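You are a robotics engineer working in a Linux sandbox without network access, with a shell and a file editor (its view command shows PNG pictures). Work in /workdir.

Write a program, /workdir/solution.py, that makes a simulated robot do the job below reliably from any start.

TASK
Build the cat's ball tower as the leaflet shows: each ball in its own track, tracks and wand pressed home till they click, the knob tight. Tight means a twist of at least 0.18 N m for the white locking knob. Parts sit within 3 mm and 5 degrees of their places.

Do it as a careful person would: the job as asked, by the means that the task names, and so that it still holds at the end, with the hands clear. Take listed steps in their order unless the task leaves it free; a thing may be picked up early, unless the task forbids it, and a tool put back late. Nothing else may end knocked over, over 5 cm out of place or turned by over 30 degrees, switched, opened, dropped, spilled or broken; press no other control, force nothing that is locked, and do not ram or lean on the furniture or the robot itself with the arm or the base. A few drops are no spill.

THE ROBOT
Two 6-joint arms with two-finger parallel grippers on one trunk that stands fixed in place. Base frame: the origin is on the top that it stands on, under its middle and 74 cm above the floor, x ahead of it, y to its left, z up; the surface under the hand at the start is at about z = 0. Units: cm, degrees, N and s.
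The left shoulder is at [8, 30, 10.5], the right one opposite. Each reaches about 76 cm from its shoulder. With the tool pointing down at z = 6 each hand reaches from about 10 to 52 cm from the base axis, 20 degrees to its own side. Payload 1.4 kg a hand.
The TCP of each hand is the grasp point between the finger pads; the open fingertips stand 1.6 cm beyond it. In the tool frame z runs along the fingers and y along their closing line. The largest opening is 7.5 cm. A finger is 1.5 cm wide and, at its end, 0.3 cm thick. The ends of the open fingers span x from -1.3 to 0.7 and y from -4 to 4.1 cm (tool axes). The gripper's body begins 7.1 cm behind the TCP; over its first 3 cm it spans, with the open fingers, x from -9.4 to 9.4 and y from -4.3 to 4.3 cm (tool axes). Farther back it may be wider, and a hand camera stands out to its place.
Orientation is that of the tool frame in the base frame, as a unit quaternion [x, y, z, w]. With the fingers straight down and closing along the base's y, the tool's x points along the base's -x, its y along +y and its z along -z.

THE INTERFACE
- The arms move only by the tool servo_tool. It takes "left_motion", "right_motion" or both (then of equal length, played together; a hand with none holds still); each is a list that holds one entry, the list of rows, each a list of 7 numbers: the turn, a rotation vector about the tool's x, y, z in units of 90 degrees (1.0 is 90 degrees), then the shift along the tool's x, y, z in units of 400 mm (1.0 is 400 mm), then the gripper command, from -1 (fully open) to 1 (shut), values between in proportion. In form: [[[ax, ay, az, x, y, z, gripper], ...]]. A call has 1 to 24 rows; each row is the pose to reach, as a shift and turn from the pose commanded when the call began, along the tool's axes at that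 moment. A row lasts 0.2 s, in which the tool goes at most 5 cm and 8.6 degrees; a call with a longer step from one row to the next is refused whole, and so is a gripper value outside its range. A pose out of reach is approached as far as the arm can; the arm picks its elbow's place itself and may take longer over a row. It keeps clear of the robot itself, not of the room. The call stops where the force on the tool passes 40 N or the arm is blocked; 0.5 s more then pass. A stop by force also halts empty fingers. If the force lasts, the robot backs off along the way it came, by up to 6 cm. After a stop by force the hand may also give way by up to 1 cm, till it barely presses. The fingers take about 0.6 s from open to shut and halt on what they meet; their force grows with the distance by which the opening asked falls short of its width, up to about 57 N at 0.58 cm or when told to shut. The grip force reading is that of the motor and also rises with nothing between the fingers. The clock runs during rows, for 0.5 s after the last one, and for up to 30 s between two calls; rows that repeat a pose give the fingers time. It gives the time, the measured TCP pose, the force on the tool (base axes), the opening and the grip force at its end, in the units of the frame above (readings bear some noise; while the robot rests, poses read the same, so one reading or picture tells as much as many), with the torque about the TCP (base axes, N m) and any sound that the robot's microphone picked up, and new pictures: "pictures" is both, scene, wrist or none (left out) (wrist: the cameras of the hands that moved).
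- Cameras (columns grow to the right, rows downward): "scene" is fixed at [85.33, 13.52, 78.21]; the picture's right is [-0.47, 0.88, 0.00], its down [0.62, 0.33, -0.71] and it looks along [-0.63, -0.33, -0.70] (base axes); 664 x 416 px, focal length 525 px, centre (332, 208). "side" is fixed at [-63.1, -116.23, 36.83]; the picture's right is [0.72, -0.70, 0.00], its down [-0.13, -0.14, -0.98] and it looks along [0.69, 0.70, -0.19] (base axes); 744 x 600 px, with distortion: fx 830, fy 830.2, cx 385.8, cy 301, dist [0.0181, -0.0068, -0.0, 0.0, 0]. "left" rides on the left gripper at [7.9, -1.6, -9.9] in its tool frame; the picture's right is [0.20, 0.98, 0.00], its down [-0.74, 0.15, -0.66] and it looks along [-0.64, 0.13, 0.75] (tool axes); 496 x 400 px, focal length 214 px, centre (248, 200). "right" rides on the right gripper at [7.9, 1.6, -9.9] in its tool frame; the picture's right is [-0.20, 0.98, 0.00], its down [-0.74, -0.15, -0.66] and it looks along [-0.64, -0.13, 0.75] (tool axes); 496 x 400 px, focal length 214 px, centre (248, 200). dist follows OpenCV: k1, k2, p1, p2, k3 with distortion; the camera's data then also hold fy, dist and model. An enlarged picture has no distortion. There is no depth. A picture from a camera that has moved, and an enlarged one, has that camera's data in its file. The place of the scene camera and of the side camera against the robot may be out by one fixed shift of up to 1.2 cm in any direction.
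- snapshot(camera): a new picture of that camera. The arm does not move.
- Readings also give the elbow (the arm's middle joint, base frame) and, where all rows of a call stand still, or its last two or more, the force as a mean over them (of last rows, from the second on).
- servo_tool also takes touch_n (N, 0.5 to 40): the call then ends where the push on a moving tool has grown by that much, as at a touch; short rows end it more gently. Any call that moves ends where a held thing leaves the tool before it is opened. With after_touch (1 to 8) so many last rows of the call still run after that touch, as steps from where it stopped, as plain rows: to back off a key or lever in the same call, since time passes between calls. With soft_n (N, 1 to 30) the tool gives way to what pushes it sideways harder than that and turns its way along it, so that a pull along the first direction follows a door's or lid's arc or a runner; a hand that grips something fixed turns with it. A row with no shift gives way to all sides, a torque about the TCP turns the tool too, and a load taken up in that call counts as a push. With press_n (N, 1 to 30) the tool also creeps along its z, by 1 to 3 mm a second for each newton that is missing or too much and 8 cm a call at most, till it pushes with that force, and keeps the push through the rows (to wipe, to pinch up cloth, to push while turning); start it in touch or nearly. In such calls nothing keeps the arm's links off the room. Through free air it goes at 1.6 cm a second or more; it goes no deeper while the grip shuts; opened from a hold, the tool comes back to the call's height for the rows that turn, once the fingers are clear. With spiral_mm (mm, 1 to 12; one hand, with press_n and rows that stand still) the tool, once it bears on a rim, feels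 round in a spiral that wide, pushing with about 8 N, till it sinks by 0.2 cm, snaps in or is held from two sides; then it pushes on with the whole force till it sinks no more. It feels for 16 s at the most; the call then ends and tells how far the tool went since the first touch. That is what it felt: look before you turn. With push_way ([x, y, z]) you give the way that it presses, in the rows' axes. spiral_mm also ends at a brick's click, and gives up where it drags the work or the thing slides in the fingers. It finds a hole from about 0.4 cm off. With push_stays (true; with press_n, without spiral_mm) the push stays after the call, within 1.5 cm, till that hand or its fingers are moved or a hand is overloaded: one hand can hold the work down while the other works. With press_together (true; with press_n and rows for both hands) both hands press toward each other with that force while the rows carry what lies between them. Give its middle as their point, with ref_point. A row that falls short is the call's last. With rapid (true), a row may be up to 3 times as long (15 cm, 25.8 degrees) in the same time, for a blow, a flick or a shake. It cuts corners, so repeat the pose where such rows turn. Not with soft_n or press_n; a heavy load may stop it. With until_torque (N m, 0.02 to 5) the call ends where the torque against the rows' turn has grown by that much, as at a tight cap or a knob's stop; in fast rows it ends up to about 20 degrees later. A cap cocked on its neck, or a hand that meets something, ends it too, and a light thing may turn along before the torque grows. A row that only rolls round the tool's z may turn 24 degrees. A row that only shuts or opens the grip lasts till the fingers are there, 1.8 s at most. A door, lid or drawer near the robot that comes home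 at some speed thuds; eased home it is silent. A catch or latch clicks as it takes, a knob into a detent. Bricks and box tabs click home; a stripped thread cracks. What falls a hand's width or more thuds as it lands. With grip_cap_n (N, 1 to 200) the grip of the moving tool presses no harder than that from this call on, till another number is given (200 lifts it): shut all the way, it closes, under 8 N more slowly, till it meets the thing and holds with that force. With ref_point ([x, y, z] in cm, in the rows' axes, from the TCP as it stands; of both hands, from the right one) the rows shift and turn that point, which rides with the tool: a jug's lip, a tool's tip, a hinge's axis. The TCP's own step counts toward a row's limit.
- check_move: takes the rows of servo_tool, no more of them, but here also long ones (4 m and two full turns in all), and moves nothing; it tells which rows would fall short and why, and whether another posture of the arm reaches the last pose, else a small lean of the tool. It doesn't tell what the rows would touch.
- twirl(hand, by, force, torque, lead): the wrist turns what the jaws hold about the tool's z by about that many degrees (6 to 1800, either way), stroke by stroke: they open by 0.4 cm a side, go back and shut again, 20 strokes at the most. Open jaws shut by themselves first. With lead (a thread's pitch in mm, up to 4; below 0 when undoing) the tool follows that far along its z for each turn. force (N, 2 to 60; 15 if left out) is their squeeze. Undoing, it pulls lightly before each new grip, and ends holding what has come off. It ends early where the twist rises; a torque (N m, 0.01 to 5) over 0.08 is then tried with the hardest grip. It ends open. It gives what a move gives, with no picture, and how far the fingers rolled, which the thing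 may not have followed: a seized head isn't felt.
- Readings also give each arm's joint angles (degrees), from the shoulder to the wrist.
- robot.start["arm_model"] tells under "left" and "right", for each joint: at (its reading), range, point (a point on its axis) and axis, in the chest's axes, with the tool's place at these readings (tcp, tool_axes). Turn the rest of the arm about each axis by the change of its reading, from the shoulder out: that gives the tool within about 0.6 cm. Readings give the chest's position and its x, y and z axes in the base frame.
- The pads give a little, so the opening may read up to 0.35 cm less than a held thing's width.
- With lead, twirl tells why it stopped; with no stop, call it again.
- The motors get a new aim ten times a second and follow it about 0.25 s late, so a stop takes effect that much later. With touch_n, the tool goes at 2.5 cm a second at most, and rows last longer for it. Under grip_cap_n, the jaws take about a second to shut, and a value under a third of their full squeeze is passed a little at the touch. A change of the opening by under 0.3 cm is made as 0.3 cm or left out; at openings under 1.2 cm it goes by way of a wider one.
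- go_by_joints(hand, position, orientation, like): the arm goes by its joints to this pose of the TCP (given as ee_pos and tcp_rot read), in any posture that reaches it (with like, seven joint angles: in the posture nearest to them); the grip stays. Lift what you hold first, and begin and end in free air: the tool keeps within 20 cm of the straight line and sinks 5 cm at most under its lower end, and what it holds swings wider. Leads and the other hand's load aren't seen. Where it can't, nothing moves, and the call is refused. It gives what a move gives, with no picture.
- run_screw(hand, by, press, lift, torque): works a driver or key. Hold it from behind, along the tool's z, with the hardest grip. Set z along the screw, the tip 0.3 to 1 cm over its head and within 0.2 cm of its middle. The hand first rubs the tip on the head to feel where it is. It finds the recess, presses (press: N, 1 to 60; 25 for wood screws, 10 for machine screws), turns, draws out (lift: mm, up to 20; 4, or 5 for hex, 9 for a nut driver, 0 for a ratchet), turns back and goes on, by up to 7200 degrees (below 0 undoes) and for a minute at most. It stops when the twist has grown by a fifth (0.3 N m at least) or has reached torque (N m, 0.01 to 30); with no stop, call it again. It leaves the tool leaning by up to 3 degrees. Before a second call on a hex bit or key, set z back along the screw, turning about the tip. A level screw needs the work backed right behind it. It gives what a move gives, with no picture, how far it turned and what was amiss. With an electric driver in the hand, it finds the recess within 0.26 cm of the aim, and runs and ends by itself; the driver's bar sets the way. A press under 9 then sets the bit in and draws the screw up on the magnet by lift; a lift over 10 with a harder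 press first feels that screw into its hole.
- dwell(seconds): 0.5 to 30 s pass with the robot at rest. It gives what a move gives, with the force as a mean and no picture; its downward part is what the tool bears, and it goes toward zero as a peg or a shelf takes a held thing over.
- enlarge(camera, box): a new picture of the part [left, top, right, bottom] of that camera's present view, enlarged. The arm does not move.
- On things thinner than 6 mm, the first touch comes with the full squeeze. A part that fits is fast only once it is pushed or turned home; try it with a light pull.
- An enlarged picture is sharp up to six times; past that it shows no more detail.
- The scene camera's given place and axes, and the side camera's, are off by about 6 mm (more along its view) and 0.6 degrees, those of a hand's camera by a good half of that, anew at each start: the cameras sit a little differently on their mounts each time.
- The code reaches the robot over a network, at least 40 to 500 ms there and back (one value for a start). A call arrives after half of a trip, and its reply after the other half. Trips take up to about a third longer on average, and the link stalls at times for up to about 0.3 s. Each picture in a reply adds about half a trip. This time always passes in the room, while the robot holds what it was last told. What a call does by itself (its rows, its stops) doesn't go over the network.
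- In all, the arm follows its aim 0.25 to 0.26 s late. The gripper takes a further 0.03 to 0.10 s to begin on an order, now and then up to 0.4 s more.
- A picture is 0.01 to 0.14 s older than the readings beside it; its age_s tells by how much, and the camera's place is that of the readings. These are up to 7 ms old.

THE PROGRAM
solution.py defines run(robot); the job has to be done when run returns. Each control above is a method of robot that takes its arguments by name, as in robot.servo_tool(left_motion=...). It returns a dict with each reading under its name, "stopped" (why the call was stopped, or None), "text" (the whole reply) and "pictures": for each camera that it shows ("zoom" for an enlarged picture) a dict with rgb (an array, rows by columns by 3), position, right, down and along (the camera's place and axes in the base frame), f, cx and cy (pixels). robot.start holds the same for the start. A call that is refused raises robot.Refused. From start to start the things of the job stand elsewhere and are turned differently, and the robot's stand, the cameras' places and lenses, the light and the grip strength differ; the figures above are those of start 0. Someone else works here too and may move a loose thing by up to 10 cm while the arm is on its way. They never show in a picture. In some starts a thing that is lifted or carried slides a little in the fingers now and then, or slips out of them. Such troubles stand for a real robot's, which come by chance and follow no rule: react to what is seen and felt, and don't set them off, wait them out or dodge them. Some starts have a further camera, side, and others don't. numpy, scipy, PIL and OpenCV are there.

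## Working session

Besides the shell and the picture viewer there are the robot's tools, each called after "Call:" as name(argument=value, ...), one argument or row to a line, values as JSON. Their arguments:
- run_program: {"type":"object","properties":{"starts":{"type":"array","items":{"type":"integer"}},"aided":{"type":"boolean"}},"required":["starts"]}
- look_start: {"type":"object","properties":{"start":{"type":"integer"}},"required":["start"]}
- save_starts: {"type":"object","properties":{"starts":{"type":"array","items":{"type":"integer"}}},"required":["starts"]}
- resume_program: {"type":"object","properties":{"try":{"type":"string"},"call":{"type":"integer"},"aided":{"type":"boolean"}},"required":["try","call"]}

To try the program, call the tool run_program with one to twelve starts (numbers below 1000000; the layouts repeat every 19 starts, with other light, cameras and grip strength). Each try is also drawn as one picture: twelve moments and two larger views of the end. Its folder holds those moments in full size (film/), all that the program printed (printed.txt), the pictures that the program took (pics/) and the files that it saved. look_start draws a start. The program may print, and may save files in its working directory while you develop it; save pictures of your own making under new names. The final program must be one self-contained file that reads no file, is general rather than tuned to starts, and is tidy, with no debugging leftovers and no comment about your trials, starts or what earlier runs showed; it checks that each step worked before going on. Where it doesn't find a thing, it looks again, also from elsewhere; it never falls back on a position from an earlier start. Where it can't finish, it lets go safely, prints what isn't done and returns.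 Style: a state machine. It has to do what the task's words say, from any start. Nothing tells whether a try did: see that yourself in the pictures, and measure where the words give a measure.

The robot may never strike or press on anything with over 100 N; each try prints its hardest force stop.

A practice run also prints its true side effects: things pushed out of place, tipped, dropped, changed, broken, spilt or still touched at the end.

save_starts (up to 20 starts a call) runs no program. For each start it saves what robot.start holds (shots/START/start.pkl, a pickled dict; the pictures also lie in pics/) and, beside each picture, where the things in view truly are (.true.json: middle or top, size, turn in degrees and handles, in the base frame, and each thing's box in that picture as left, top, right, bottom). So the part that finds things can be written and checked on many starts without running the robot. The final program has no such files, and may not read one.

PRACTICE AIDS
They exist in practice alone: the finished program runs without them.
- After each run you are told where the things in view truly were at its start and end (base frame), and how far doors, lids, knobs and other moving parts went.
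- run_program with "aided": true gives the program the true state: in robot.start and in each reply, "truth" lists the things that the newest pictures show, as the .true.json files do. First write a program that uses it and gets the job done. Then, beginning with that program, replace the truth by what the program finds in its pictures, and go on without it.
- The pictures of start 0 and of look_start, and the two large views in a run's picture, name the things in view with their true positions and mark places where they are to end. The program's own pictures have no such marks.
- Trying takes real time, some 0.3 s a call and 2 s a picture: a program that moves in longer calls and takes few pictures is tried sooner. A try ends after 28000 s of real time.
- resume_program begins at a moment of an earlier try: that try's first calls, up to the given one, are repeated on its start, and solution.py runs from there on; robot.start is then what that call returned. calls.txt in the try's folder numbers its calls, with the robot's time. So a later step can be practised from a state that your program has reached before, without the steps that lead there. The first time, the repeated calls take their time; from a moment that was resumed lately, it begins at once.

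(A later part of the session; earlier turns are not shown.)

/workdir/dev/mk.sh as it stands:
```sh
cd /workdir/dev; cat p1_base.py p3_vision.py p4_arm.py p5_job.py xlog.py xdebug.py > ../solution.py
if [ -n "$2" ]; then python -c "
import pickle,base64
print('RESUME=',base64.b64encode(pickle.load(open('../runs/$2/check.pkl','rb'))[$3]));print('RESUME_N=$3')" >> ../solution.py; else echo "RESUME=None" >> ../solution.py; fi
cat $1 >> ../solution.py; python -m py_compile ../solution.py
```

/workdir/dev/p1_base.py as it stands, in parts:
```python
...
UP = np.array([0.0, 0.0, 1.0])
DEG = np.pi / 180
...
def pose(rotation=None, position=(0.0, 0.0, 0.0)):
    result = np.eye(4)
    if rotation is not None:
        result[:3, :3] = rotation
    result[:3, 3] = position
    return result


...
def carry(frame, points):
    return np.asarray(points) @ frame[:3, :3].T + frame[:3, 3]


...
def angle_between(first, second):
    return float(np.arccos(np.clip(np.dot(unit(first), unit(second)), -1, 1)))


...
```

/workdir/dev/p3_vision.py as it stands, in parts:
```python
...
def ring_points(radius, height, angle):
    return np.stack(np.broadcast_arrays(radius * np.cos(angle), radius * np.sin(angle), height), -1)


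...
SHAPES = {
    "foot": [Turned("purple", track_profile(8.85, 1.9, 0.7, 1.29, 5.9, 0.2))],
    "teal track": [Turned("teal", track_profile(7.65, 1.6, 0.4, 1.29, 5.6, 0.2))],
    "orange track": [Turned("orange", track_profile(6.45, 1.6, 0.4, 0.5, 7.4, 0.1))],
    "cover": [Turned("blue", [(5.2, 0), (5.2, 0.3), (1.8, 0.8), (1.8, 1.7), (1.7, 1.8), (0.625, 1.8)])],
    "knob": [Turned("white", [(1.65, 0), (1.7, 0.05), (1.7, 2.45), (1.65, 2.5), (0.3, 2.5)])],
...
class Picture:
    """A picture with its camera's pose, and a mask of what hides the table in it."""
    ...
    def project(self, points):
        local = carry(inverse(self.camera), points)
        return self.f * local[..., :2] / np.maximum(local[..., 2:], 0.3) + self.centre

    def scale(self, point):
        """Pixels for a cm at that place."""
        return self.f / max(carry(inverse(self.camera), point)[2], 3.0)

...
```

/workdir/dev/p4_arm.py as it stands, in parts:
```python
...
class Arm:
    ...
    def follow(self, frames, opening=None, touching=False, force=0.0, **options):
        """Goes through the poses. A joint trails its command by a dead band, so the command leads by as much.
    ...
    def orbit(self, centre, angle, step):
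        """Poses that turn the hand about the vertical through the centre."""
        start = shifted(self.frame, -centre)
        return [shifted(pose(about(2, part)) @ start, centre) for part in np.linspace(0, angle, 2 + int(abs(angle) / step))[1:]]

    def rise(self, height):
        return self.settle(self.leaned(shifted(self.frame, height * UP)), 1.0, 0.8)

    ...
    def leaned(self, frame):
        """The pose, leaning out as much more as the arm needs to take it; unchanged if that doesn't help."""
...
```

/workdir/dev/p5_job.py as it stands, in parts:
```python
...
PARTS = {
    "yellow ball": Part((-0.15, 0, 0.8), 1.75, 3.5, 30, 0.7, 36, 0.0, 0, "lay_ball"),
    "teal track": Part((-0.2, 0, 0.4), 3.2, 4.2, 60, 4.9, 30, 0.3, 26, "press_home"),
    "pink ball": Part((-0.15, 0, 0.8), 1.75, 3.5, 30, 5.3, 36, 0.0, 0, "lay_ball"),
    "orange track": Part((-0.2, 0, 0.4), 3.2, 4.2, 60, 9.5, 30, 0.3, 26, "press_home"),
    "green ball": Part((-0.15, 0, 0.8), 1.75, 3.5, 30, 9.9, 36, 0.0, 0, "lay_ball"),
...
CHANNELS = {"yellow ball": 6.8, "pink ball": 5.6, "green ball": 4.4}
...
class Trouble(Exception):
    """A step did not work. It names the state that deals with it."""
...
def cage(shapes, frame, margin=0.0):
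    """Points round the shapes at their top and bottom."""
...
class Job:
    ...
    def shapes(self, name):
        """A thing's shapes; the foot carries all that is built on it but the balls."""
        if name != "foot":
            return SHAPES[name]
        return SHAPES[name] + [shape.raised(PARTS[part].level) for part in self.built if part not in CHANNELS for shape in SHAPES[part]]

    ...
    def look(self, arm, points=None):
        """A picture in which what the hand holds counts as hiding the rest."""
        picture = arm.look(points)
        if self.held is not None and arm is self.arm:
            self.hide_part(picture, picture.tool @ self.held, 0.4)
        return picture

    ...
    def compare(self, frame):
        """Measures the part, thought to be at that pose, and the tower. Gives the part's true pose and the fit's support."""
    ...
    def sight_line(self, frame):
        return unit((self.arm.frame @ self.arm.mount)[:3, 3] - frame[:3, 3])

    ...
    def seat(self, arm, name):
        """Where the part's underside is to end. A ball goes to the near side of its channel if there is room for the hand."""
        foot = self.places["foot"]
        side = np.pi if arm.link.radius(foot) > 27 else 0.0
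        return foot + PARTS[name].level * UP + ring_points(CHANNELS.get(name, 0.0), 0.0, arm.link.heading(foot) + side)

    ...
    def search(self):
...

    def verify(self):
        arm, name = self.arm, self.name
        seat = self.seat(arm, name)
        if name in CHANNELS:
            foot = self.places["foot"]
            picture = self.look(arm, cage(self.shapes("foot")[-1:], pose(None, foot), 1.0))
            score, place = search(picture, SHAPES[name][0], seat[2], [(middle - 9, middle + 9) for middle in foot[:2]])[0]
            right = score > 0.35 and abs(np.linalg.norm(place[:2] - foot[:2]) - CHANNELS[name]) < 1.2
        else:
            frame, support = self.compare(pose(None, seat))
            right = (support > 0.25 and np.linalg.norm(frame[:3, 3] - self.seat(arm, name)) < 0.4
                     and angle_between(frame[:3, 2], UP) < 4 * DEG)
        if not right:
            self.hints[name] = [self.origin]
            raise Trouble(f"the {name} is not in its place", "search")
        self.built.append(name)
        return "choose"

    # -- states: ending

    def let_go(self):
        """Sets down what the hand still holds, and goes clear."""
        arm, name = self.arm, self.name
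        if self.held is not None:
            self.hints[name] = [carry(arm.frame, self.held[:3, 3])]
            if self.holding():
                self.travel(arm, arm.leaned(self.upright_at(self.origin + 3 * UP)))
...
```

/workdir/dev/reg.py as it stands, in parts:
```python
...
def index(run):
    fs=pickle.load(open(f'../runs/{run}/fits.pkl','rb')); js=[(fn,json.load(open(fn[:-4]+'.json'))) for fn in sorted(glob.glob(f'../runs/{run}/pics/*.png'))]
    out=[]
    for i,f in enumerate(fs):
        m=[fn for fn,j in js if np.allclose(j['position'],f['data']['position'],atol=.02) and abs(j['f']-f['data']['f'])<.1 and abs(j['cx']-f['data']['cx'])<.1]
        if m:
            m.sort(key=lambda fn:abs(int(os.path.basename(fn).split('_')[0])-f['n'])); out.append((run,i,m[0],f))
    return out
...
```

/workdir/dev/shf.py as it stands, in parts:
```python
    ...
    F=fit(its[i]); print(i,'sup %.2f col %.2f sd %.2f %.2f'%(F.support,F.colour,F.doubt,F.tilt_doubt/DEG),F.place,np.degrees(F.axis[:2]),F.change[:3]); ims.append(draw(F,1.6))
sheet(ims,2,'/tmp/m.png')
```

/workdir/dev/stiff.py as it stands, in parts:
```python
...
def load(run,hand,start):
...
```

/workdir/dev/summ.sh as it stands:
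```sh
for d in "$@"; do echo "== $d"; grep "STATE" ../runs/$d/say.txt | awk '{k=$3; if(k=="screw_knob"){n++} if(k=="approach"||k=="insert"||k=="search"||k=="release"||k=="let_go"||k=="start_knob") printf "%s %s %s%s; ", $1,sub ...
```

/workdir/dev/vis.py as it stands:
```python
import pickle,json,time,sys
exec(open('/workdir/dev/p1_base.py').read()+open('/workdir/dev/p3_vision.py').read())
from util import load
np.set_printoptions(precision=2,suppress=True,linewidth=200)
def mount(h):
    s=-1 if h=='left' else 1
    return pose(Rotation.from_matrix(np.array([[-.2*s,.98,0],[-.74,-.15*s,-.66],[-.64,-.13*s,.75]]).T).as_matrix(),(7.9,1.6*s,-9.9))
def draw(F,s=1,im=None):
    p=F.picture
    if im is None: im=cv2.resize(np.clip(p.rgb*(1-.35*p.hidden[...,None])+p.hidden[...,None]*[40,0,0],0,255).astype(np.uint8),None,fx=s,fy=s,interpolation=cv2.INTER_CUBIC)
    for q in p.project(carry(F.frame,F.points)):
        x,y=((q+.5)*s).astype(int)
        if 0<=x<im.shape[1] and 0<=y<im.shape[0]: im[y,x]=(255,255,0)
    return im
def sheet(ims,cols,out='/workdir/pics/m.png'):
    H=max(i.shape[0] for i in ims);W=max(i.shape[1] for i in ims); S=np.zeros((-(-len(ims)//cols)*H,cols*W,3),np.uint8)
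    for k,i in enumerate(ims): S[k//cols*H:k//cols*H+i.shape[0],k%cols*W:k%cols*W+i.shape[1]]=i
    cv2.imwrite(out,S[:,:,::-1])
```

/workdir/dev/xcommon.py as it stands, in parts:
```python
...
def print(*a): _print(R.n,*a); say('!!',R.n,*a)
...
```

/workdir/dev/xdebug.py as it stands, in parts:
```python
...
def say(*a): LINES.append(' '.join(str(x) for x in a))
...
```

```bash
cd /workdir; awk '/STATE align wand/{p=1} p' runs/021_start4/say.txt | grep -v "call {}" | sed -e "s/[(),']//g" -e 's/seen [0-9.]* //' | cut -c1-150 | head -50
```

```text
543 STATE align wand right 30 0 t 1077.6
  fit38 546 red3 sup 0.72 col 0.91 sd 0.03 0.37 [29.41 -5.67 19.36] axis [0.27 0.67] chg [-0. -0.  0.]
  fit39 546 blue1 sup 0.88 col 1.00 sd 0.09 0.33 [29.43 -5.47 -0.03] axis [0.12 0.03] chg [ 0.06  0.19 -0.1 ]
  fit40 546 white1 sup 0.73 col 0.65 sd 0.08 0.26 [29.37 -5.61  0.11] axis [-0.   -0.05] chg [-0.13 -0.16  0.12]
   offset [ 0.07 -0.03  1.88] aim [0. 0.] [wand [30.5 -6.2 24.2] 1 -28.0 foot [30.8 -5.9 3.0] 0 89.0]
  fit41 548 red3 sup 0.71 col 0.92 sd 0.03 0.37 [29.38 -5.63 19.  ] axis [-0.19  0.01] chg [0.02 0.   0.01]
  fit42 548 blue1 sup 0.88 col 1.00 sd 0.09 0.34 [29.44 -5.48  0.02] axis [ 0.15 -0.01] chg [ 0.08  0.15 -0.09]
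  fit43 548 white1 sup 0.73 col 0.65 sd 0.08 0.26 [29.35 -5.66  0.12] axis [-0.01 -0.02] chg [-0.15 -0.16  0.12]
   offset [0.04 0.03 1.47] aim [0. 0.] [wand [30.4 -6.1 23.8] 2 -28.0 foot [30.8 -5.9 3.0] 0 89.0]
548 STATE insert wand right 30 0 t 1084.4
  fit44 550 red3 sup 0.69 col 0.91 sd 0.03 0.38 [29.38 -5.75 18.07] axis [-0.63 -0.31] chg [ 0.03 -0.01 -0.03]
  fit45 550 blue1 sup 0.86 col 0.99 sd 0.08 0.31 [29.49 -5.61 -0.07] axis [0.2  0.13] chg [ 0.15  0.05 -0.19]
  fit46 550 white1 sup 0.73 col 0.55 sd 0.08 0.27 [29.49 -5.68  0.03] axis [-0.05 -0.06] chg [-0.1  -0.14  0.06]
   offset [-0.06 -0.03  0.68] aim [0. 0.] [wand [30.3 -6.2 22.9] 2 -28.0 foot [30.8 -5.9 3.0] 0 89.0]
  fit47 553 red3 sup 0.65 col 0.91 sd 0.03 0.39 [29.63 -5.61 18.11] axis [-1.11 -0.85] chg [ 0.16  0.14 -0.21]
  fit48 553 blue1 sup 0.85 col 0.99 sd 0.09 0.32 [29.63 -5.64 -0.03] axis [0.07 0.12] chg [ 0.16  0.06 -0.06]
  fit49 553 white1 sup 0.71 col 0.50 sd 0.08 0.26 [29.56 -5.72  0.05] axis [-0.06 -0.07] chg [-0.1  -0.13  0.06]
   offset [-0.08  0.    0.9 ] aim [0. 0.] [wand [30.5 -6.1 22.9] 2 -28.0 foot [30.8 -5.9 3.0] 0 89.0]
  fit50 556 red3 sup 0.69 col 0.93 sd 0.03 0.41 [29.66 -5.54 18.12] axis [-0.89 -0.9 ] chg [ 0.15  0.17 -0.27]
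  fit51 556 blue1 sup 0.84 col 1.00 sd 0.09 0.35 [29.58 -5.63 -0.04] axis [0.36 0.08] chg [ 0.04  0.11 -0.08]
  fit52 556 white1 sup 0.72 col 0.58 sd 0.08 0.26 [29.6  -5.73  0.05] axis [-0.07 -0.06] chg [-0.12 -0.13  0.07]
   offset [-0.1   0.05  0.94] aim [0.04 0.04] [wand [30.5 -6.0 22.9] 2 -28.0 foot [30.8 -5.9 3.0] 0 89.0]
  fit53 560 red3 sup 0.68 col 0.92 sd 0.03 0.38 [29.81 -5.66 18.14] axis [-0.91 -0.93] chg [ 0.21  0.14 -0.22]
  fit54 560 blue1 sup 0.84 col 0.99 sd 0.09 0.32 [29.63 -5.61 -0.01] axis [0.38 0.08] chg [ 0.05  0.14 -0.07]
  fit55 560 white1 sup 0.71 col 0.53 sd 0.08 0.27 [29.66 -5.7   0.04] axis [-0.03 -0.08] chg [-0.12 -0.12  0.05]
   offset [-0.02 -0.1   0.97] aim [0.08 0.  ] [wand [30.6 -6.1 22.9] 2 -28.0 foot [30.8 -5.9 3.0] 0 89.0]
  fit56 565 red3 sup 0.65 col 0.94 sd 0.03 0.41 [29.86 -5.64 18.12] axis [-0.98 -0.84] chg [ 0.18  0.15 -0.31]
  fit57 565 blue1 sup 0.87 col 1.00 sd 0.09 0.32 [29.75 -5.55 -0.03] axis [-0.01  0.03] chg [ 0.1   0.17 -0.08]
  fit58 565 white1 sup 0.71 col 0.59 sd 0.08 0.27 [29.62 -5.67  0.07] axis [-0.03 -0.1 ] chg [-0.13 -0.13  0.08]
   offset [ 0.05 -0.1   0.92] aim [0.08 0.08] [wand [30.7 -6.1 22.9] 2 -28.0 foot [30.8 -5.9 3.0] 0 89.0]
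  fit59 568 red3 sup 0.69 col 0.90 sd 0.03 0.45 [29.81 -5.45 17.39] axis [-0.11 -0.32] chg [ 0.15  0.18 -0.22]
  fit60 568 blue1 sup 0.84 col 0.99 sd 0.08 0.30 [29.75 -5.59  0.04] axis [-0.14  0.21] chg [ 0.14  0.11 -0.03]
  fit61 568 white1 sup 0.70 col 0.52 sd 0.08 0.27 [29.58 -5.66  0.11] axis [-0.11 -0.06] chg [-0.12 -0.15  0.09]
   offset [0.04 0.07 0.14] aim [0.08 0.08] [wand [30.8 -5.9 22.1] 1 -28.0 foot [30.8 -5.9 3.0] 0 89.0]
568 STATE press_home wand right 30 0 t 1121.7
576 STATE release wand right 30 0 t 1136.9
578 STATE verify wand right 30 0 t 1141.1
  fit62 579 red3 sup 0.76 col 0.92 sd 0.02 0.18 [29.82 -5.35 17.18] axis [ 0.05 -0.14] chg [ 0.27  0.33 -0.33]
  fit63 579 blue1 sup 0.94 col 1.00 sd 0.09 0.36 [29.88 -5.32 -0.02] axis [-0.51 -0.24] chg [ 0.34  0.36 -0.12]
  fit64 579 white1 sup 0.67 col 0.62 sd 0.08 0.25 [29.55 -5.58  0.13] axis [-0.11 -0.07] chg [-0.11 -0.16  0.14]
!! 579 verify: the wand is not in its place
579 STATE search wand right 30 0 t 1141.1
  fit65 585 red3 sup 0.27 col 0.01 sd 0.13 0.26 [ 35.31 -21.01   0.61] axis [-0.01 -0.02] chg [ 1.31  2.32 -0.09]
  fit66 585 red3 sup 0.36 col 0.01 sd 0.14 0.27 [ 31.68 -23.29   0.59] axis [-0.18 -0.03] chg [-2.32  0.31 -0.11]
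  fit67 586 red3 sup 0.28 col 0.53 sd 0.19 0.29 [ 35.71 -29.41   0.25] axis [-0.04  0.11] chg [ 0.24 -0.21 -0.45]
  fit68 586 red3 sup 0.23 col 0.53 sd 0.20 0.29 [ 35.39 -28.6    0.67] axis [0.03 0.02] chg [ 0.32 -0.47 -0.03]
  fit69 587 red3 sup 0.23 col 0.51 sd 0.20 0.29 [ 35.6  -28.88   0.6 ] axis [-0.    0.03] chg [ 0.4  -0.48 -0.1 ]
  fit70 587 red3 sup 0.24 col 0.53 sd 0.18 0.29 [ 35.19 -28.09   0.96] axis [-0.  0.] chg [ 0.39 -1.69  0.26]
  fit71 606 red3 sup 0.14 col 0.11 sd 0.07 0.25 [30.05 -7.89  0.91] axis [-0.05 -0.05] chg [ 0.71 -0.29  0.21]
  fit72 611 red3 sup 0.21 col 0.07 sd 0.13 0.27 [28.69 -8.73  0.62] axis [-0.04 -0.06] chg [-1.31 -1.13 -0.08]
```

```bash
cd /workdir/dev; python - <<'EOF'
s=open('p5_job.py').read()
def rep(a,b):
    global s
    assert s.count(a)==1,(s.count(a),a); s=s.replace(a,b)
old=s[s.index("    def verify(self):"):s.index("    # -- states: ending")]
rep(old,'''    def in_place(self):
        arm, name, foot = self.arm, self.name, self.places["foot"]
        if name in CHANNELS:
            picture = self.look(arm, cage(self.shapes("foot")[-1:], pose(None, foot), 1.0))
            score, place = search(picture, SHAPES[name][0], PARTS[name].level, [(middle - 9, middle + 9) for middle in foot[:2]])[0]
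            return score > 0.35 and abs(np.linalg.norm(place[:2] - foot[:2]) - CHANNELS[name]) < 1.2
        frame, support = self.compare(pose(None, self.seat(arm, name)))
        misfit, ray = frame[:3, 3] - self.seat(arm, name), self.sight_line(frame)
        misfit -= 0.6 * (misfit @ ray) * ray
        return support > 0.25 and np.linalg.norm(misfit) < 0.35 and angle_between(frame[:3, 2], UP) < 4 * DEG

    def verify(self):
        """Looks whether the part has stayed in its place, from up to three sides."""
        arm = self.arm
        for angle in np.radians([0, 35, -70]):
            if angle:
                arm.rise(1.5)
                arm.follow([arm.leaned(frame) for frame in arm.orbit(self.places["foot"], angle, 5 * DEG)])
            if self.in_place():
                self.built.append(self.name)
                return "choose"
        self.hints[self.name] = [self.origin]
        raise Trouble(f"the {self.name} is not in its place", "search")

''')
open('p5_job.py','w').write(s)
EOF
sh mk.sh xcommon.py
```

```text
(no output)
```

Call:
run_program(
  starts=[21,24,25,26,27,28],
  aided=true,
)

```text
start 21: the program ran to its end; ended at 1177 s after 562 calls; force stops 0; side effects: none; picture: runs/022_start21/film.png
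truly, at the start (base frame, cm): purple track foot middle [28.8, 8.1, 3.0], turned -22.0 degrees; yellow track ball middle [21.5, -25.2, 2.2], turned -90.0 degrees; pink track ball middle [21.5, -33.2, 2.2], turned -90.0 degrees; green track ball middle [21.6, -17.2, 2.2], turned -90.0 degrees; blue track cover middle [38.2, 42.0, 1.3], turned -88.0 degrees; teal track middle [25.8, 32.0, 3.2], turned -88.0 degrees; orange track middle [35.1, -20.3, 4.1], turned -90.0 degrees; white locking knob middle [30.5, -33.3, 1.7], turned -90.0 degrees; red teaser wand middle [40.0, -33.9, 5.2], turned -90.0 degrees; grey ball tray middle [31.0, -25.3, 0.9], turned -90.0 degrees; white track tray middle [30.6, 35.7, 0.6], turned -88.0 degrees; ball tower leaflet middle [58.8, 5.0, 13.3], turned -91.0 degrees; purple t-shirt middle [59.2, 53.8, 4.4], its own corners (two of the hem, then the upper outer ends) [[49.8, 53.0, 0.3], [60.2, 55.6, 0.2], [51.1, 40.9, 1.2], [52.3, 59.7, 0.1]], the middle of its top edge [70.2, 50.6, 0.5], 12% lying open; model tower middle [83.0, 23.0, 0.6], turned -172.0 degrees
truly, at the end (base frame, cm): purple track foot middle [29.1, 7.9, 3.0], turned -23.0 degrees; yellow track ball middle [25.8, 2.1, 2.5], turned -23.0 degrees; pink track ball middle [26.7, 3.0, 7.1], turned 8.0 degrees; green track ball middle [25.9, 10.7, 11.7], turned -66.0 degrees; blue track cover middle [29.1, 8.0, 15.0], turned -161.0 degrees; teal track middle [29.1, 7.9, 7.7], turned -165.0 degrees; orange track middle [29.1, 7.9, 13.2], turned -50.0 degrees; white locking knob middle [29.1, 7.9, 17.2], turned -4.0 degrees; red teaser wand middle [29.1, 7.9, 22.0], turned -24.0 degrees; white track tray middle [30.6, 35.7, 0.6], turned -88.0 degrees; grey ball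 tray middle [31.0, -25.3, 0.9], turned -90.0 degrees
499 The knob is tight, with over 0.56 N m.
562 The ball tower is built.

start 24: the program ran to its end; ended at 1021 s after 578 calls; force stops 0; side effects: none; picture: runs/022_start24/film.png
truly, at the start (base frame, cm): purple track foot middle [23.7, -4.4, 3.0], turned 127.0 degrees; yellow track ball middle [20.9, -32.7, 2.2], turned -95.0 degrees; pink track ball middle [20.3, -40.7, 2.2], turned -95.0 degrees; green track ball middle [21.6, -24.8, 2.2], turned -95.0 degrees; blue track cover middle [36.2, 34.5, 1.3], turned -92.0 degrees; teal track middle [23.0, 25.4, 3.2], turned -92.0 degrees; orange track middle [34.8, -28.9, 4.1], turned -95.0 degrees; white locking knob middle [29.2, -41.5, 1.7], turned -95.0 degrees; red teaser wand middle [38.7, -42.7, 5.2], turned -95.0 degrees; white track tray middle [28.1, 28.8, 0.6], turned -92.0 degrees; purple t-shirt middle [59.2, 43.8, 4.4], its own corners (two of the hem, then the upper outer ends) [[49.8, 43.0, 0.3], [60.2, 45.6, 0.2], [51.1, 30.9, 1.2], [52.3, 49.7, 0.1]], the middle of its top edge [70.2, 40.6, 0.5], 12% lying open; grey ball tray middle [30.4, -33.5, 0.9], turned -95.0 degrees; ball tower leaflet middle [57.8, -6.0, 13.3], turned -87.0 degrees
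truly, at the end (base frame, cm): purple track foot middle [23.9, -4.4, 3.0], turned 127.0 degrees; yellow track ball middle [20.0, -10.0, 2.5], turned 22.0 degrees; pink track ball middle [20.7, -8.9, 7.1], turned 26.0 degrees; green track ball middle [21.7, -8.0, 11.7], turned -32.0 degrees; blue track cover middle [23.8, -4.4, 15.0], turned -175.0 degrees; teal track middle [23.9, -4.4, 7.7], turned -165.0 degrees; orange track middle [23.9, -4.4, 13.2], turned -46.0 degrees; white locking knob middle [23.9, -4.4, 17.2], turned 20.0 degrees; red teaser wand middle [23.9, -4.4, 22.0], turned -16.0 degrees; grey ball tray middle [30.4, -33.5, 0.9], turned -95.0 degrees; white track tray middle [28.1, 28.8, 0.6], turned -92.0 degrees
122 carry_over: the orange track is not in the fingers
477 The knob is tight, with over 0.38 N m.
578 The ball tower is built.

start 25: the program ran to its end; ended at 1044 s after 557 calls; force stops 0; side effects: none; picture: runs/022_start25/film.png
truly, at the start (base frame, cm): purple track foot middle [23.7, -30.1, 3.0], turned -86.0 degrees; yellow track ball middle [21.3, -55.6, 2.2], turned -89.0 degrees; pink track ball middle [21.4, -63.6, 2.2], turned -89.0 degrees; green track ball middle [21.2, -47.6, 2.2], turned -89.0 degrees; blue track cover middle [37.2, 2.1, 1.3], turned -109.0 degrees; teal track middle [22.0, -2.6, 3.2], turned -109.0 degrees; orange track middle [34.7, -50.5, 4.1], turned -89.0 degrees; white locking knob middle [30.4, -63.5, 1.7], turned -89.0 degrees; red teaser wand middle [39.9, -63.9, 5.2], turned -89.0 degrees; ball tower leaflet middle [57.9, -25.3, 13.3], turned -90.0 degrees; purple t-shirt middle [59.2, 23.8, 4.4], its own corners (two of the hem, then the upper outer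 ends) [[49.8, 23.0, 0.3], [60.2, 25.6, 0.2], [51.1, 10.9, 1.2], [52.3, 29.7, 0.1]], the middle of its top edge [70.2, 20.6, 0.5], 12% lying open; grey ball tray middle [30.8, -55.5, 0.9], turned -89.0 degrees; teal lever tray middle [55.0, 25.4, -13.9], turned -90.0 degrees; white button tray middle [55.0, -29.8, -14.4], turned -90.0 degrees; white track tray middle [27.9, -1.0, 0.6], turned -109.0 degrees; orange storey tray middle [55.0, 25.4, -27.9], turned -90.0 degrees
truly, at the end (base frame, cm): purple track foot middle [23.7, -30.2, 3.0], turned -87.0 degrees; yellow track ball middle [30.4, -29.6, 2.5], turned -29.0 degrees; pink track ball middle [29.3, -29.8, 7.1], turned -24.0 degrees; green track ball middle [28.0, -30.0, 11.7], turned -49.0 degrees; blue track cover middle [23.8, -30.2, 15.0], turned -158.0 degrees; teal track middle [23.7, -30.2, 7.7], turned -170.0 degrees; orange track middle [23.7, -30.2, 13.2], turned -57.0 degrees; white locking knob middle [23.7, -30.2, 17.2], turned -20.0 degrees; red teaser wand middle [23.7, -30.2, 22.0], turned -45.0 degrees; grey ball tray middle [30.8, -55.5, 0.9], turned -89.0 degrees
515 The knob is tight, with over 0.40 N m.
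557 The ball tower is built.

start 26: the program ran to its end; ended at 1017 s after 513 calls; force stops 0; side effects: none; picture: runs/022_start26/film.png
truly, at the start (base frame, cm): purple track foot middle [27.8, -25.6, 3.0], turned 47.0 degrees; yellow track ball middle [20.8, -55.8, 2.2], turned -88.0 degrees; pink track ball middle [21.1, -63.8, 2.2], turned -88.0 degrees; green track ball middle [20.5, -47.8, 2.2], turned -88.0 degrees; blue track cover middle [32.9, 14.7, 1.3], turned -72.0 degrees; teal track middle [23.7, 1.7, 3.2], turned -72.0 degrees; orange track middle [34.1, -50.3, 4.1], turned -88.0 degrees; white locking knob middle [30.1, -63.5, 1.7], turned -88.0 degrees; red teaser wand middle [39.6, -63.6, 5.2], turned -88.0 degrees; ball tower leaflet middle [58.5, -29.6, 13.3], turned -91.0 degrees; purple t-shirt middle [59.2, 23.8, 4.4], its own corners (two of the hem, then the upper outer ends) [[49.8, 23.0, 0.3], [60.2, 25.6, 0.2], [51.1, 10.9, 1.2], [52.3, 29.7, 0.1]], the middle of its top edge [70.2, 20.6, 0.5], 12% lying open; white track tray middle [27.3, 6.6, 0.6], turned -72.0 degrees; grey ball tray middle [30.3, -55.4, 0.9], turned -88.0 degrees; black mainboard tray middle [25.0, 25.4, -27.8], turned -90.0 degrees; beige component tray middle [25.0, -29.8, -27.6], turned -90.0 degrees; game token middle [80.0, -40.0, -0.3], turned 90.0 degrees
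truly, at the end (base frame, cm): purple track foot middle [27.6, -25.8, 3.0], turned 47.0 degrees; yellow track ball middle [34.2, -24.3, 2.5], turned -13.0 degrees; pink track ball middle [33.1, -24.4, 7.1], turned -2.0 degrees; green track ball middle [31.9, -24.8, 11.7], turned -22.0 degrees; blue track cover middle [27.7, -25.8, 15.0], turned -121.0 degrees; teal track middle [27.6, -25.8, 7.7], turned -123.0 degrees; orange track middle [27.6, -25.8, 13.2], turned -37.0 degrees; white locking knob middle [27.6, -25.8, 17.2], turned 17.0 degrees; red teaser wand middle [27.6, -25.8, 22.0], turned -31.0 degrees; grey ball tray middle [30.3, -55.4, 0.9], turned -88.0 degrees
truly, parts that move: brown mailer right front ear turns from 90 (shut) to 0 (open) degrees: -0 at the start, -0 to -0 on the way, -0 at the end
461 The knob is tight, with over 0.31 N m.
513 The ball tower is built.

start 27: the program ran to its end; ended at 1102 s after 524 calls; force stops 0; side effects: none; picture: runs/022_start27/film.png
truly, at the start (base frame, cm): purple track foot middle [28.7, 11.6, 3.0], turned 124.0 degrees; yellow track ball middle [18.7, -15.5, 2.2], turned -91.0 degrees; pink track ball middle [18.6, -23.5, 2.2], turned -91.0 degrees; green track ball middle [18.8, -7.5, 2.2], turned -91.0 degrees; blue track cover middle [38.9, 46.2, 1.3], turned -92.0 degrees; teal track middle [25.7, 37.3, 3.2], turned -92.0 degrees; orange track middle [32.2, -10.6, 4.1], turned -91.0 degrees; white locking knob middle [27.6, -23.6, 1.7], turned -91.0 degrees; red teaser wand middle [37.1, -24.2, 5.2], turned -91.0 degrees; white track tray middle [30.9, 40.6, 0.6], turned -92.0 degrees; grey ball tray middle [28.2, -15.6, 0.9], turned -91.0 degrees; ball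 tower leaflet middle [58.4, 14.3, 13.3], turned -90.0 degrees; white button tray middle [55.0, 10.2, -14.4], turned -90.0 degrees; purple t-shirt middle [59.2, 63.8, 4.4], its own corners (two of the hem, then the upper outer ends) [[49.8, 63.0, 0.3], [60.2, 65.6, 0.2], [51.1, 50.9, 1.2], [52.3, 69.7, 0.1]], the middle of its top edge [70.2, 60.6, 0.5], 12% lying open
truly, at the end (base frame, cm): purple track foot middle [28.5, 11.4, 3.0], turned 124.0 degrees; pink track ball middle [26.3, 6.4, 7.1], turned -1.0 degrees; green track ball middle [25.4, 14.3, 11.7], turned -83.0 degrees; blue track cover middle [28.5, 11.4, 15.0], turned -159.0 degrees; teal track middle [28.5, 11.4, 7.7], turned -152.0 degrees; orange track middle [28.5, 11.4, 13.2], turned -74.0 degrees; white locking knob middle [28.5, 11.4, 17.2], turned -20.0 degrees; red teaser wand middle [28.5, 11.4, 22.0], turned -39.0 degrees; white track tray middle [30.9, 40.6, 0.6], turned -92.0 degrees; grey ball tray middle [28.2, -15.6, 0.9], turned -91.0 degrees
468 The knob is tight, with over 0.31 N m.
524 The ball tower is built.

start 28: the program ran to its end; ended at 1058 s after 526 calls; force stops 0; side effects: none; picture: runs/022_start28/film.png
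truly, at the start (base frame, cm): purple track foot middle [24.4, 17.8, 3.0], turned 33.0 degrees; yellow track ball middle [18.7, -15.8, 2.2], turned -82.0 degrees; pink track ball middle [19.8, -23.8, 2.2], turned -82.0 degrees; green track ball middle [17.6, -7.9, 2.2], turned -82.0 degrees; blue track cover middle [38.8, 52.0, 1.3], turned -92.0 degrees; teal track middle [25.7, 43.1, 3.2], turned -92.0 degrees; orange track middle [31.3, -9.0, 4.1], turned -82.0 degrees; white locking knob middle [28.7, -22.5, 1.7], turned -82.0 degrees; red teaser wand middle [38.2, -21.7, 5.2], turned -82.0 degrees; ball tower leaflet middle [57.2, 15.7, 13.3], turned -91.0 degrees; white track tray middle [30.8, 46.3, 0.6], turned -92.0 degrees; grey ball tray middle [28.1, -14.5, 0.9], turned -82.0 degrees; purple t-shirt middle [59.2, 63.8, 4.4], its own corners (two of the hem, then the upper outer ends) [[49.8, 63.0, 0.3], [60.2, 65.6, 0.2], [51.1, 50.9, 1.2], [52.3, 69.7, 0.1]], the middle of its top edge [70.2, 60.6, 0.5], 12% lying open; test frame middle [25.0, 37.8, -26.7], turned -90.0 degrees; red memory module middle [19.5, 19.7, -26.4], turned -90.0 degrees; red memory module middle [19.5, 15.7, -26.4], turned -90.0 degrees
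truly, at the end (base frame, cm): purple track foot middle [24.6, 17.7, 3.0], turned 32.0 degrees; yellow track ball middle [30.0, 13.9, 2.5], turned -42.0 degrees; pink track ball middle [22.6, 12.5, 7.1], turned 10.0 degrees; green track ball middle [28.4, 15.4, 11.7], turned -46.0 degrees; blue track cover middle [24.6, 17.8, 15.0], turned -163.0 degrees; teal track middle [24.6, 17.7, 7.7], turned -161.0 degrees; orange track middle [24.6, 17.7, 13.2], turned -61.0 degrees; white locking knob middle [24.6, 17.7, 17.2], turned -11.0 degrees; red teaser wand middle [24.6, 17.7, 22.0], turned -58.0 degrees; white track tray middle [30.8, 46.3, 0.6], turned -92.0 degrees; grey ball tray middle [28.1, -14.5, 0.9], turned -82.0 degrees; mainboard middle [22.0, 63.4, -25.5], turned -90.0 degrees
479 The knob is tight, with over 0.35 N m.
526 The ball tower is built.
```

```bash
cd /workdir; sh -c 'cd dev; sh summ.sh 022_start21 022_start24 022_start25 022_start26 022_start27 022_start28'; awk '/STATE grasp orange/{p=1} p' runs/022_start24/say.txt | sed -e "s/[(),']//g" -e 's/seen [0-9.]* //' | cut -c1-260 | head -22; awk '/STATE release knob/{exit} 1' runs/022_start21/say.txt | grep -E "call|STATE" | tail -14 | sed -e "s/[(),']//g" -e 's/call {}//' -e 's/  */ /g' | cut -c1-170; grep -h "yellow" runs/022_start27/say.txt | grep offset | tail -1; python - <<'EOF'
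import pickle
L=pickle.load(open('/workdir/runs/022_start27/log.pkl','rb'))
last=None
for e in L:
    for t in e['rep'].get('truth',[]):
        if 'yellow' in t['name']: last=(e['n'],t['centre'])
print(last)
EOF
```

```text
== 022_start21
22 sear Non; 25 appr yel r0/-25; 44 rele yel; 49 appr tea l6/25; 71 inse tea; 82 rele tea; 87 appr pin r0/-25; 108 rele pin; 112 appr ora r14/0; 131 inse ora; 148 rele ora; 153 appr gre l16/0; 178 rele gre; 181 appr cov l12/0; 197 inse cov; 206 rele cov; 211 appr kno r22/0; 239 inse kno; 242 star kno; 499 rele kno; 503 appr wan r36/0; 528 inse wan; 556 rele wan; strokes 15
== 022_start24
23 sear Non; 26 appr yel r0/-50; 45 rele yel; 50 appr tea l0/25; 69 inse tea; 82 rele tea; 87 appr pin r0/-25; 105 rele pin; 108 appr ora r0/0; 122 let_ ora; 124 sear ora; 127 appr ora r2/0; 144 inse ora; 156 rele ora; 159 appr gre r0/-25; 179 rele gre; 184 appr cov l16/0; 206 inse cov; 211 rele cov; 217 appr kno r12/0; 237 inse kno; 245 star kno; 477 rele kno; 481 appr wan r30/0; 502 inse wan; 573 rele wan; strokes 13
== 022_start25
22 sear Non; 26 appr yel r0/0; 44 rele yel; 47 appr tea r0/0; 66 inse tea; 78 rele tea; 81 appr pin r0/0; 100 rele pin; 103 appr ora r2/0; 120 inse ora; 133 rele ora; 136 appr gre r0/0; 155 rele gre; 158 appr cov r18/0; 179 inse cov; 184 rele cov; 187 appr kno r18/0; 214 inse kno; 217 star kno; 515 rele kno; 519 appr wan r44/0; 543 inse wan; 553 rele wan; strokes 24
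== 022_start26
22 sear Non; 29 appr yel r0/0; 49 rele yel; 52 appr tea r0/0; 72 inse tea; 84 rele tea; 87 appr pin r0/0; 109 rele pin; 112 appr ora r0/0; 133 inse ora; 146 rele ora; 149 appr gre r0/0; 168 rele gre; 171 appr cov r18/0; 192 inse cov; 197 rele cov; 200 appr kno r12/0; 225 inse kno; 228 star kno; 461 rele kno; 465 appr wan r40/0; 491 inse wan; 508 rele wan; strokes 13
== 022_start27
22 sear Non; 26 appr yel l10/0; 50 rele yel; 53 appr tea l0/0; 74 inse tea; 87 rele tea; 92 appr pin r2/-50; 112 rele pin; 117 appr ora l16/0; 137 inse ora; 150 rele ora; 153 appr gre l0/0; 173 rele gre; 176 appr cov l12/0; 195 inse cov; 200 rele cov; 203 appr kno l32/0; 232 inse kno; 235 star kno; 468 rele kno; 474 appr wan r40/0; 500 inse wan; 518 rele wan; strokes 13
== 022_start28
22 sear Non; 26 appr yel l8/0; 51 rele yel; 54 appr tea l0/0; 72 inse tea; 85 rele tea; 89 appr pin r8/-50; 112 rele pin; 119 appr ora l12/0; 144 inse ora; 155 rele ora; 158 appr gre l0/0; 177 rele gre; 180 appr cov l14/0; 200 inse cov; 205 rele cov; 208 appr kno l30/0; 235 inse kno; 238 star kno; 479 rele kno; 483 appr wan l44/0; 507 inse wan; 521 rele wan; strokes 14
116 STATE grasp orange track right 0 0 t 219.7
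121 STATE carry_over orange track right 0 0 t 228.1
122    call {} [ 10.86 -24.43   3.04] [ 0.7 -0.1] F [ 1.1 -1.5  0.2] M [-0.01 -0.02 -0.01] gap 0.0 stopped in row 7 right hand: the held thing left the tool; the commanded pose is now the measured one [orange [35.2 -28.6 4.1] 0 -99.0 foot [23.7 -4.4 3.0] 0 127
!! 122 carry_over: the orange track is not in the fingers
122 STATE let_go orange track right 0 0 t 230.7
124 STATE choose orange track right 0 0 t 234.7
124 STATE search orange track right 0 0 t 234.7
  fit66 127 orange1 sup 0.66 col 0.98 sd 0.01 0.09 [ 33.95 -28.05   0.43] axis [-0.13  0.1 ] chg [ 0.71 -0.06  0.03]
127 STATE choose orange track right 0 0 t 236.4
127 STATE approach orange track right 2 0 t 236.4
  fit67 129 orange1 sup 0.64 col 0.99 sd 0.00 0.08 [ 33.91 -28.09   0.39] axis [-0.07 -0.  ] chg [ 0.57 -0.21 -0.01]
  fit68 131 orange1 sup 0.64 col 0.98 sd 0.00 0.08 [ 33.84 -28.27   0.33] axis [ 0.09 -0.06] chg [ 0.51 -0.34 -0.07]
  fit69 133 orange1 sup 0.63 col 0.97 sd 0.00 0.09 [ 33.75 -28.33   0.36] axis [-0.01  0.17] chg [-0.25  0.52 -0.04]
133 STATE grasp orange track right 2 0 t 246.2
136 STATE carry_over orange track right 2 0 t 252.2
  fit70 138 orange1 sup 0.64 col 0.95 sd 0.00 0.09 [22.03 -4.08 12.74] axis [-0.33 -0.14] chg [-0.08 -0.02 -0.01]
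  fit71 138 purple2 sup 0.60 col 0.77 sd 0.01 0.13 [22.39 -4.09  0.12] axis [ 0.04 -0.13] chg [ 0.08 -0.07  0.13]
   offset [-0.36  0.03  3.12] aim [0. 0.] [orange [23.3 -4.3 16.3] 0 -45.0 foot [23.7 -4.4 3.0] 0 127.0]
138 STATE align orange track right 2 0 t 257.1
  fit72 140 orange1 sup 0.64 col 0.97 sd 0.00 0.09 [22.43 -4.07 11.62] axis [0.18 0.04] chg [ 0.03 -0.03 -0.01]
  fit73 140 purple2 sup 0.60 col 0.77 sd 0.01 0.12 [22.54 -4.13  0.13] axis [-0.02 -0.22] chg [ 0.15 -0.02  0.01]
   offset [-0.12  0.1   1.98] aim [0. 0.] [orange [23.6 -4.2 15.2] 1 -45.0 foot [23.7 -4.4 3.0] 0 127.0]
483 [-0.06 0.05 -0.08] [-0.69 0.14] F [3.7 1.8 9.7] M [-0.01 -0.33 0.12] gap 3.31 [knob [29.1 7.9 17.2] 0 63.0 foot [29.1 7.9 3.0] 0 -22.0]
484 [ 0.02 -0.01 -0.07] [-0.57 0.2 ] F [ 3.4 4.6 10.7] M [-0.14 -0.32 0.16] gap 3.31 [knob [29.1 7.9 17.2] 0 53.0 foot [29.1 7.9 3.0] 0 -22.0]
485 [-0.02 0. -0.19] [0.04 0.75] F [-4.4 -6.1 4.6] M [ 0.1 -0.39 0.11] gap 3.31 [knob [29.1 7.9 17.2] 0 42.0 foot [29.1 7.9 3.0] 0 -22.0]
486 [-0.14 0.01 -0.18] [0.13 0.88] F [-3.5 -6.9 5.2] M [-0.1 -0.2 0.11] gap 3.31 [knob [29.1 7.9 17.2] 0 31.0 foot [29.1 7.9 3.0] 0 -22.0]
487 [-0.15 -0. -0.2 ] [0.39 0.82] F [-3.5 -6.9 4.8] M [-0.12 -0.15 0.17] gap 3.31 [knob [29.1 7.9 17.2] 0 21.0 foot [29.1 7.9 3.0] 0 -22.0]
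488 [-0.18 0.01 -0.19] [0.65 1.01] F [-2.3 -6.6 5.4] M [ 0.04 -0.14 0.32] gap 3.31 [knob [29.1 7.9 17.2] 0 11.0 foot [29.1 7.9 3.0] 0 -22.0]
489 [-0.23 -0.05 -0.26] [0.92 1.24] F [-2.2 -7.5 6.8] M [ 0.17 -0.19 0.41] gap 3.31 [knob [29.1 7.9 17.2] 0 8.0 foot [29.1 7.9 3.0] 0 -22.0]
490 [-0.29 -0.08 -0.3 ] [1.17 1.51] F [-2.2 -6.9 8.6] M [0.17 0.01 0.54] gap 3.31 [knob [29.1 7.9 17.2] 0 6.0 foot [29.1 7.9 3.0] 0 -22.0]
491 [-0.13 -0.03 -0.03] [0.99 1.05] F [1.4 2.3 2.6] M [ 0.09 0.02 -0.02] gap 3.31 [knob [29.1 7.9 17.2] 0 5.0 foot [29.1 7.9 3.0] 0 -22.0]
491 STATE regrip_knob knob right 28 50 t 1029.4
496 STATE screw_knob knob right 28 50 t 1040.2
497 [-0.19 0.05 -0.11] [ 0.04 -0.24] F [3.9 0.9 9. ] M [ 0.3 -0.09 0.69] gap 3.24 [knob [29.1 7.9 17.2] 0 -1.0 foot [29.1 7.9 3.0] 0 -22.0]
498 [-0.22 0.05 -0.25] [-0.06 -0.32] F [ 5.5 2.7 15.5] M [0. 0.09 0.9 ] gap 3.24 [knob [29.1 7.9 17.2] 0 -4.0 foot [29.1 7.9 3.0] 0 -23.0]
499 [-0.14 0.09 0. ] [-0.09 -0.91] F [-0.3 0. -0.5] M [ 0.13 -0.13 0. ] gap 3.24 [knob [29.1 7.9 17.2] 0 -4.0 foot [29.1 7.9 3.0] 0 -23.0]
   offset [-0.06 -0.08  1.62] aim [0. 0.] [('yellow', [23.1, 15.9, 4.3], 3, -56.0), ('foot', [28.7, 11.6, 3.0], 0, 124.0)]
(524, [23.2, 15.5, 2.5])
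```

View /workdir/runs/022_start27/film.png

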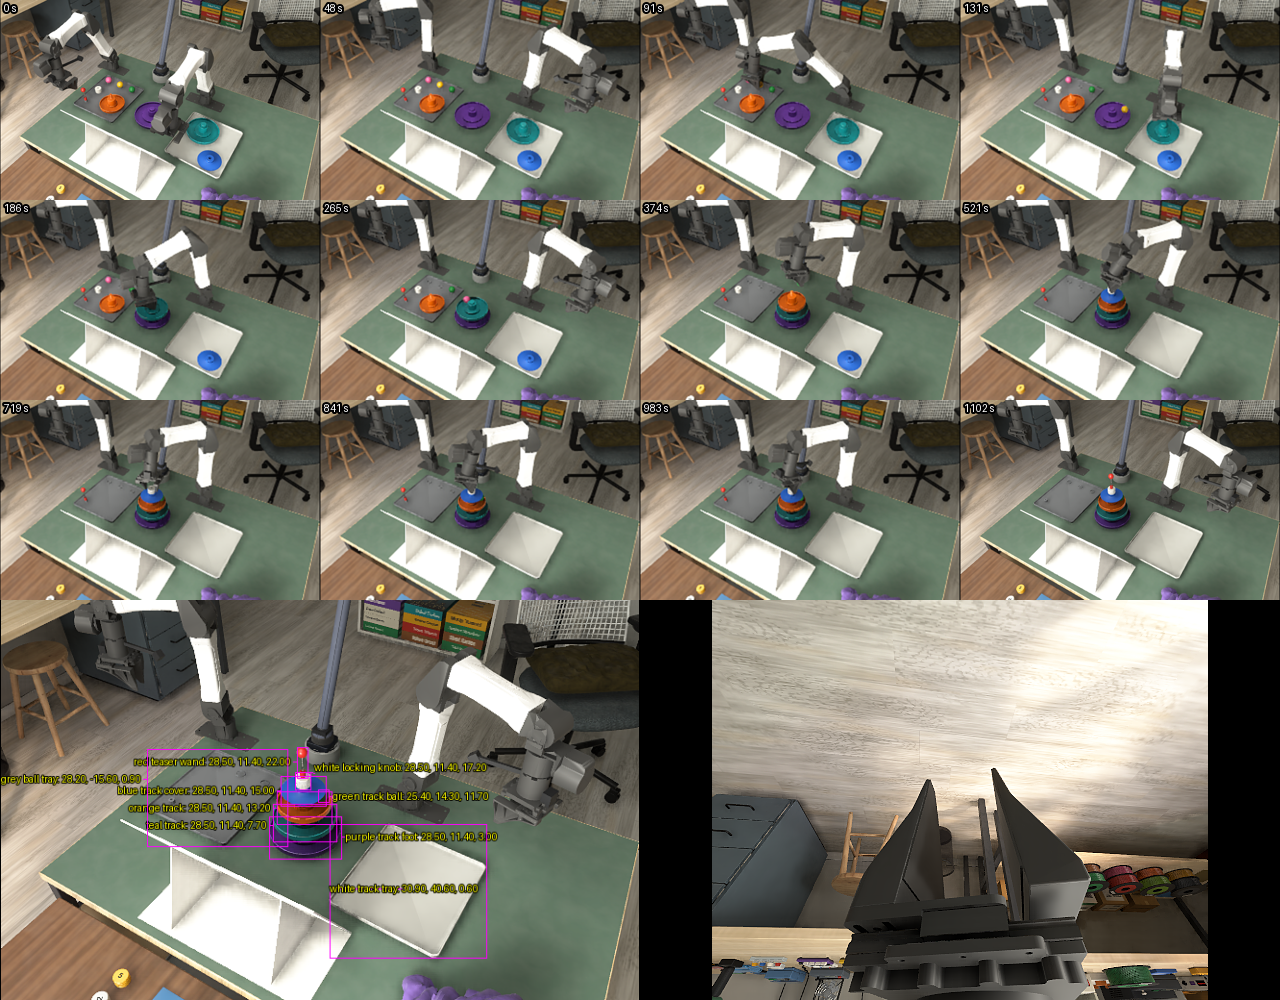

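```bash
cd /workdir; cat > dev/pk.py <<'EOF'
import sys,re,numpy as np
part=sys.argv[1]; lev={'wand':22.0,'knob':17.25,'cover':15.0,'teal':7.7,'orange':13.2}[part]
for r in sys.argv[2:]:
    print('==',r); on=False
    for l in open(f'/workdir/runs/{r}/say.txt'):
        if 'STATE' in l:
            on=(' '+part) in l and any(k in l for k in('insert','start_knob'))
            if on: print(l.strip()[:50])
        if on and l.startswith('   offset'):
            g=re.findall(r'\[([-\d., ]+)\]',l); v=[np.array([float(x) for x in s.replace(',',' ').split()]) for s in g]
            t=v[2]-v[3]; t[2]=v[2][2]-lev
            print('  meas %5.2f %5.2f %5.2f aim %5.2f %5.2f true %5.1f %5.1f %5.1f tilt %s'%(*v[0],*v[1],*t,re.search(r'\], (\d+),',l).group(1)))
EOF
python dev/pk.py wand 022_start21 022_start24 022_start25 022_start26 022_start27 022_start28
```

```text
== 022_start21
528 STATE insert wand right 36 0 t 1102.1
  meas -0.09 -0.07  0.84 aim  0.00  0.00 true  -0.3  -0.3   0.9 tilt 2
  meas -0.00 -0.12  0.93 aim  0.00  0.00 true  -0.2  -0.3   0.9 tilt 2
  meas  0.25  0.01  0.97 aim  0.00  0.04 true   0.0  -0.1   0.9 tilt 2
  meas  0.09  0.31  0.97 aim  0.00  0.04 true  -0.1   0.2   0.9 tilt 2
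  meas  0.02  0.06  0.25 aim  0.00  0.04 true   0.0   0.0   0.2 tilt 0
== 022_start24
502 STATE insert wand right 30 0 t 890.0
  meas -0.07  0.07  0.75 aim  0.00  0.00 true  -0.3  -0.3   0.9 tilt 0
  meas  0.12  0.06  0.95 aim  0.00  0.00 true   0.0  -0.1   0.8 tilt 1
  meas  0.08 -0.01  0.98 aim  0.00 -0.04 true   0.1   0.0   0.9 tilt 1
  meas -0.03  0.17  0.93 aim -0.08  0.04 true  -0.2   0.0   0.9 tilt 1
  meas -0.12 -0.14  0.96 aim  0.00 -0.12 true  -0.2  -0.3   0.9 tilt 0
  meas  0.11 -0.12  0.95 aim  0.04 -0.12 true   0.0  -0.3   0.9 tilt 1
  meas  0.01  0.01  0.97 aim -0.08  0.04 true  -0.1  -0.1   0.9 tilt 0
  meas -0.29  0.15  0.93 aim -0.16  0.08 true  -0.4   0.0   0.9 tilt 1
  meas -0.22  0.03  0.98 aim -0.12  0.04 true  -0.3  -0.1   0.9 tilt 1
  meas -0.08 -0.27  0.96 aim  0.00 -0.20 true  -0.2  -0.4   0.9 tilt 1
  meas  0.05  0.24  0.94 aim  0.12  0.20 true   0.0   0.1   0.9 tilt 1
  meas -0.16 -0.06  0.98 aim -0.08  0.00 true  -0.2  -0.1   0.9 tilt 1
  meas  0.18 -0.02  0.89 aim  0.24 -0.04 true   0.0  -0.1   0.9 tilt 1
  meas -0.21 -0.32  0.96 aim  0.08 -0.24 true  -0.3  -0.5   0.9 tilt 1
  meas  0.19 -0.35  0.97 aim  0.08 -0.24 true   0.0  -0.5   0.9 tilt 0
  meas  0.11  0.16  0.09 aim  0.20  0.16 true   0.1   0.1   0.1 tilt 2
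== 022_start25
543 STATE insert wand right 44 0 t 1013.8
  meas  0.32 -0.01  0.05 aim  0.00  0.00 true   0.0   0.0   0.2 tilt 0
== 022_start26
491 STATE insert wand right 40 0 t 971.8
  meas  0.09  0.14  0.88 aim  0.00  0.00 true  -0.1   0.1   0.9 tilt 1
  meas  0.03  0.23  0.95 aim  0.00 -0.04 true  -0.1   0.2   0.9 tilt 1
  meas  0.13 -0.04  0.11 aim  0.00 -0.04 true   0.1   0.0   0.1 tilt 1
== 022_start27
500 STATE insert wand right 40 0 t 1046.1
  meas -0.07  0.03  0.89 aim  0.00  0.00 true  -0.3  -0.2   0.9 tilt 1
  meas -0.12  0.25  0.94 aim  0.04  0.04 true  -0.3   0.1   0.9 tilt 1
  meas  0.11  0.09  0.47 aim  0.08  0.00 true   0.0   0.0   0.4 tilt 0
== 022_start28
507 STATE insert wand left 44 0 t 1018.2
  meas  0.15 -0.10  0.55 aim  0.00  0.00 true  -0.2   0.0   0.6 tilt 2
  meas -0.13  0.02  0.28 aim  0.00  0.00 true  -0.1   0.0   0.1 tilt 1
```

```bash
cd /workdir/dev; cat > wz.py <<'EOF'
from reg import *
ims=[]
for run,ns in (('022_start24',(0,2,6,8,12)),('022_start21',(0,2,3)),('022_start26',(0,1)),('022_start27',(0,1))):
    n0=[int(l.split()[0]) for l in open(f'../runs/{run}/say.txt') if 'STATE insert wand' in l][0]
    its=[x for x in index(run) if x[3]['n']>n0]
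    reds=[x for x in its if x[3]['shapes'][0][0]=='red']; whites=[x for x in its if x[3]['shapes'][0][0]=='white']
    for k in ns:
        x,w=reds[k],whites[k]; p=Picture(load(x[2])); p.camera=x[3]['camera']; raw=load(x[2])['rgb']
        c=p.project(carry(x[3]['frame'],[0,0,.7])); s=7; h=int(1.5*p.scale(x[3]['frame'][:3,3])); s=200/h
        M=np.array([[s,0,200-s*c[0]],[0,s,200-s*c[1]]]); im=cv2.warpAffine(raw,M,(400,400),flags=cv2.INTER_CUBIC)
        a=np.arange(24)*np.pi/12
        for pts,col in ((carry(x[3]['frame'],np.vstack([ring_points(.28,0,a),ring_points(.7,1.0,a),ring_points(.7,2.45,a)])),(0,255,0)),(carry(w[3]['frame'],np.vstack([ring_points(.3,18.4,a),ring_points(1.7,18.35,np.arange(48)*np.pi/24)])),(0,0,255))):
            for q in p.project(pts)@M[:,:2].T+M[:,2]: cv2.circle(im,tuple(int(round(v)) for v in q),1,col,-1)
        cv2.putText(im,f'{run[-2:]} {k} f{p.f:.0f}',(3,14),0,.5,(255,255,0)); ims.append(im)
sheet(ims,4,'/tmp/m.png')
EOF
python wz.py
```

```text
(no output)
```

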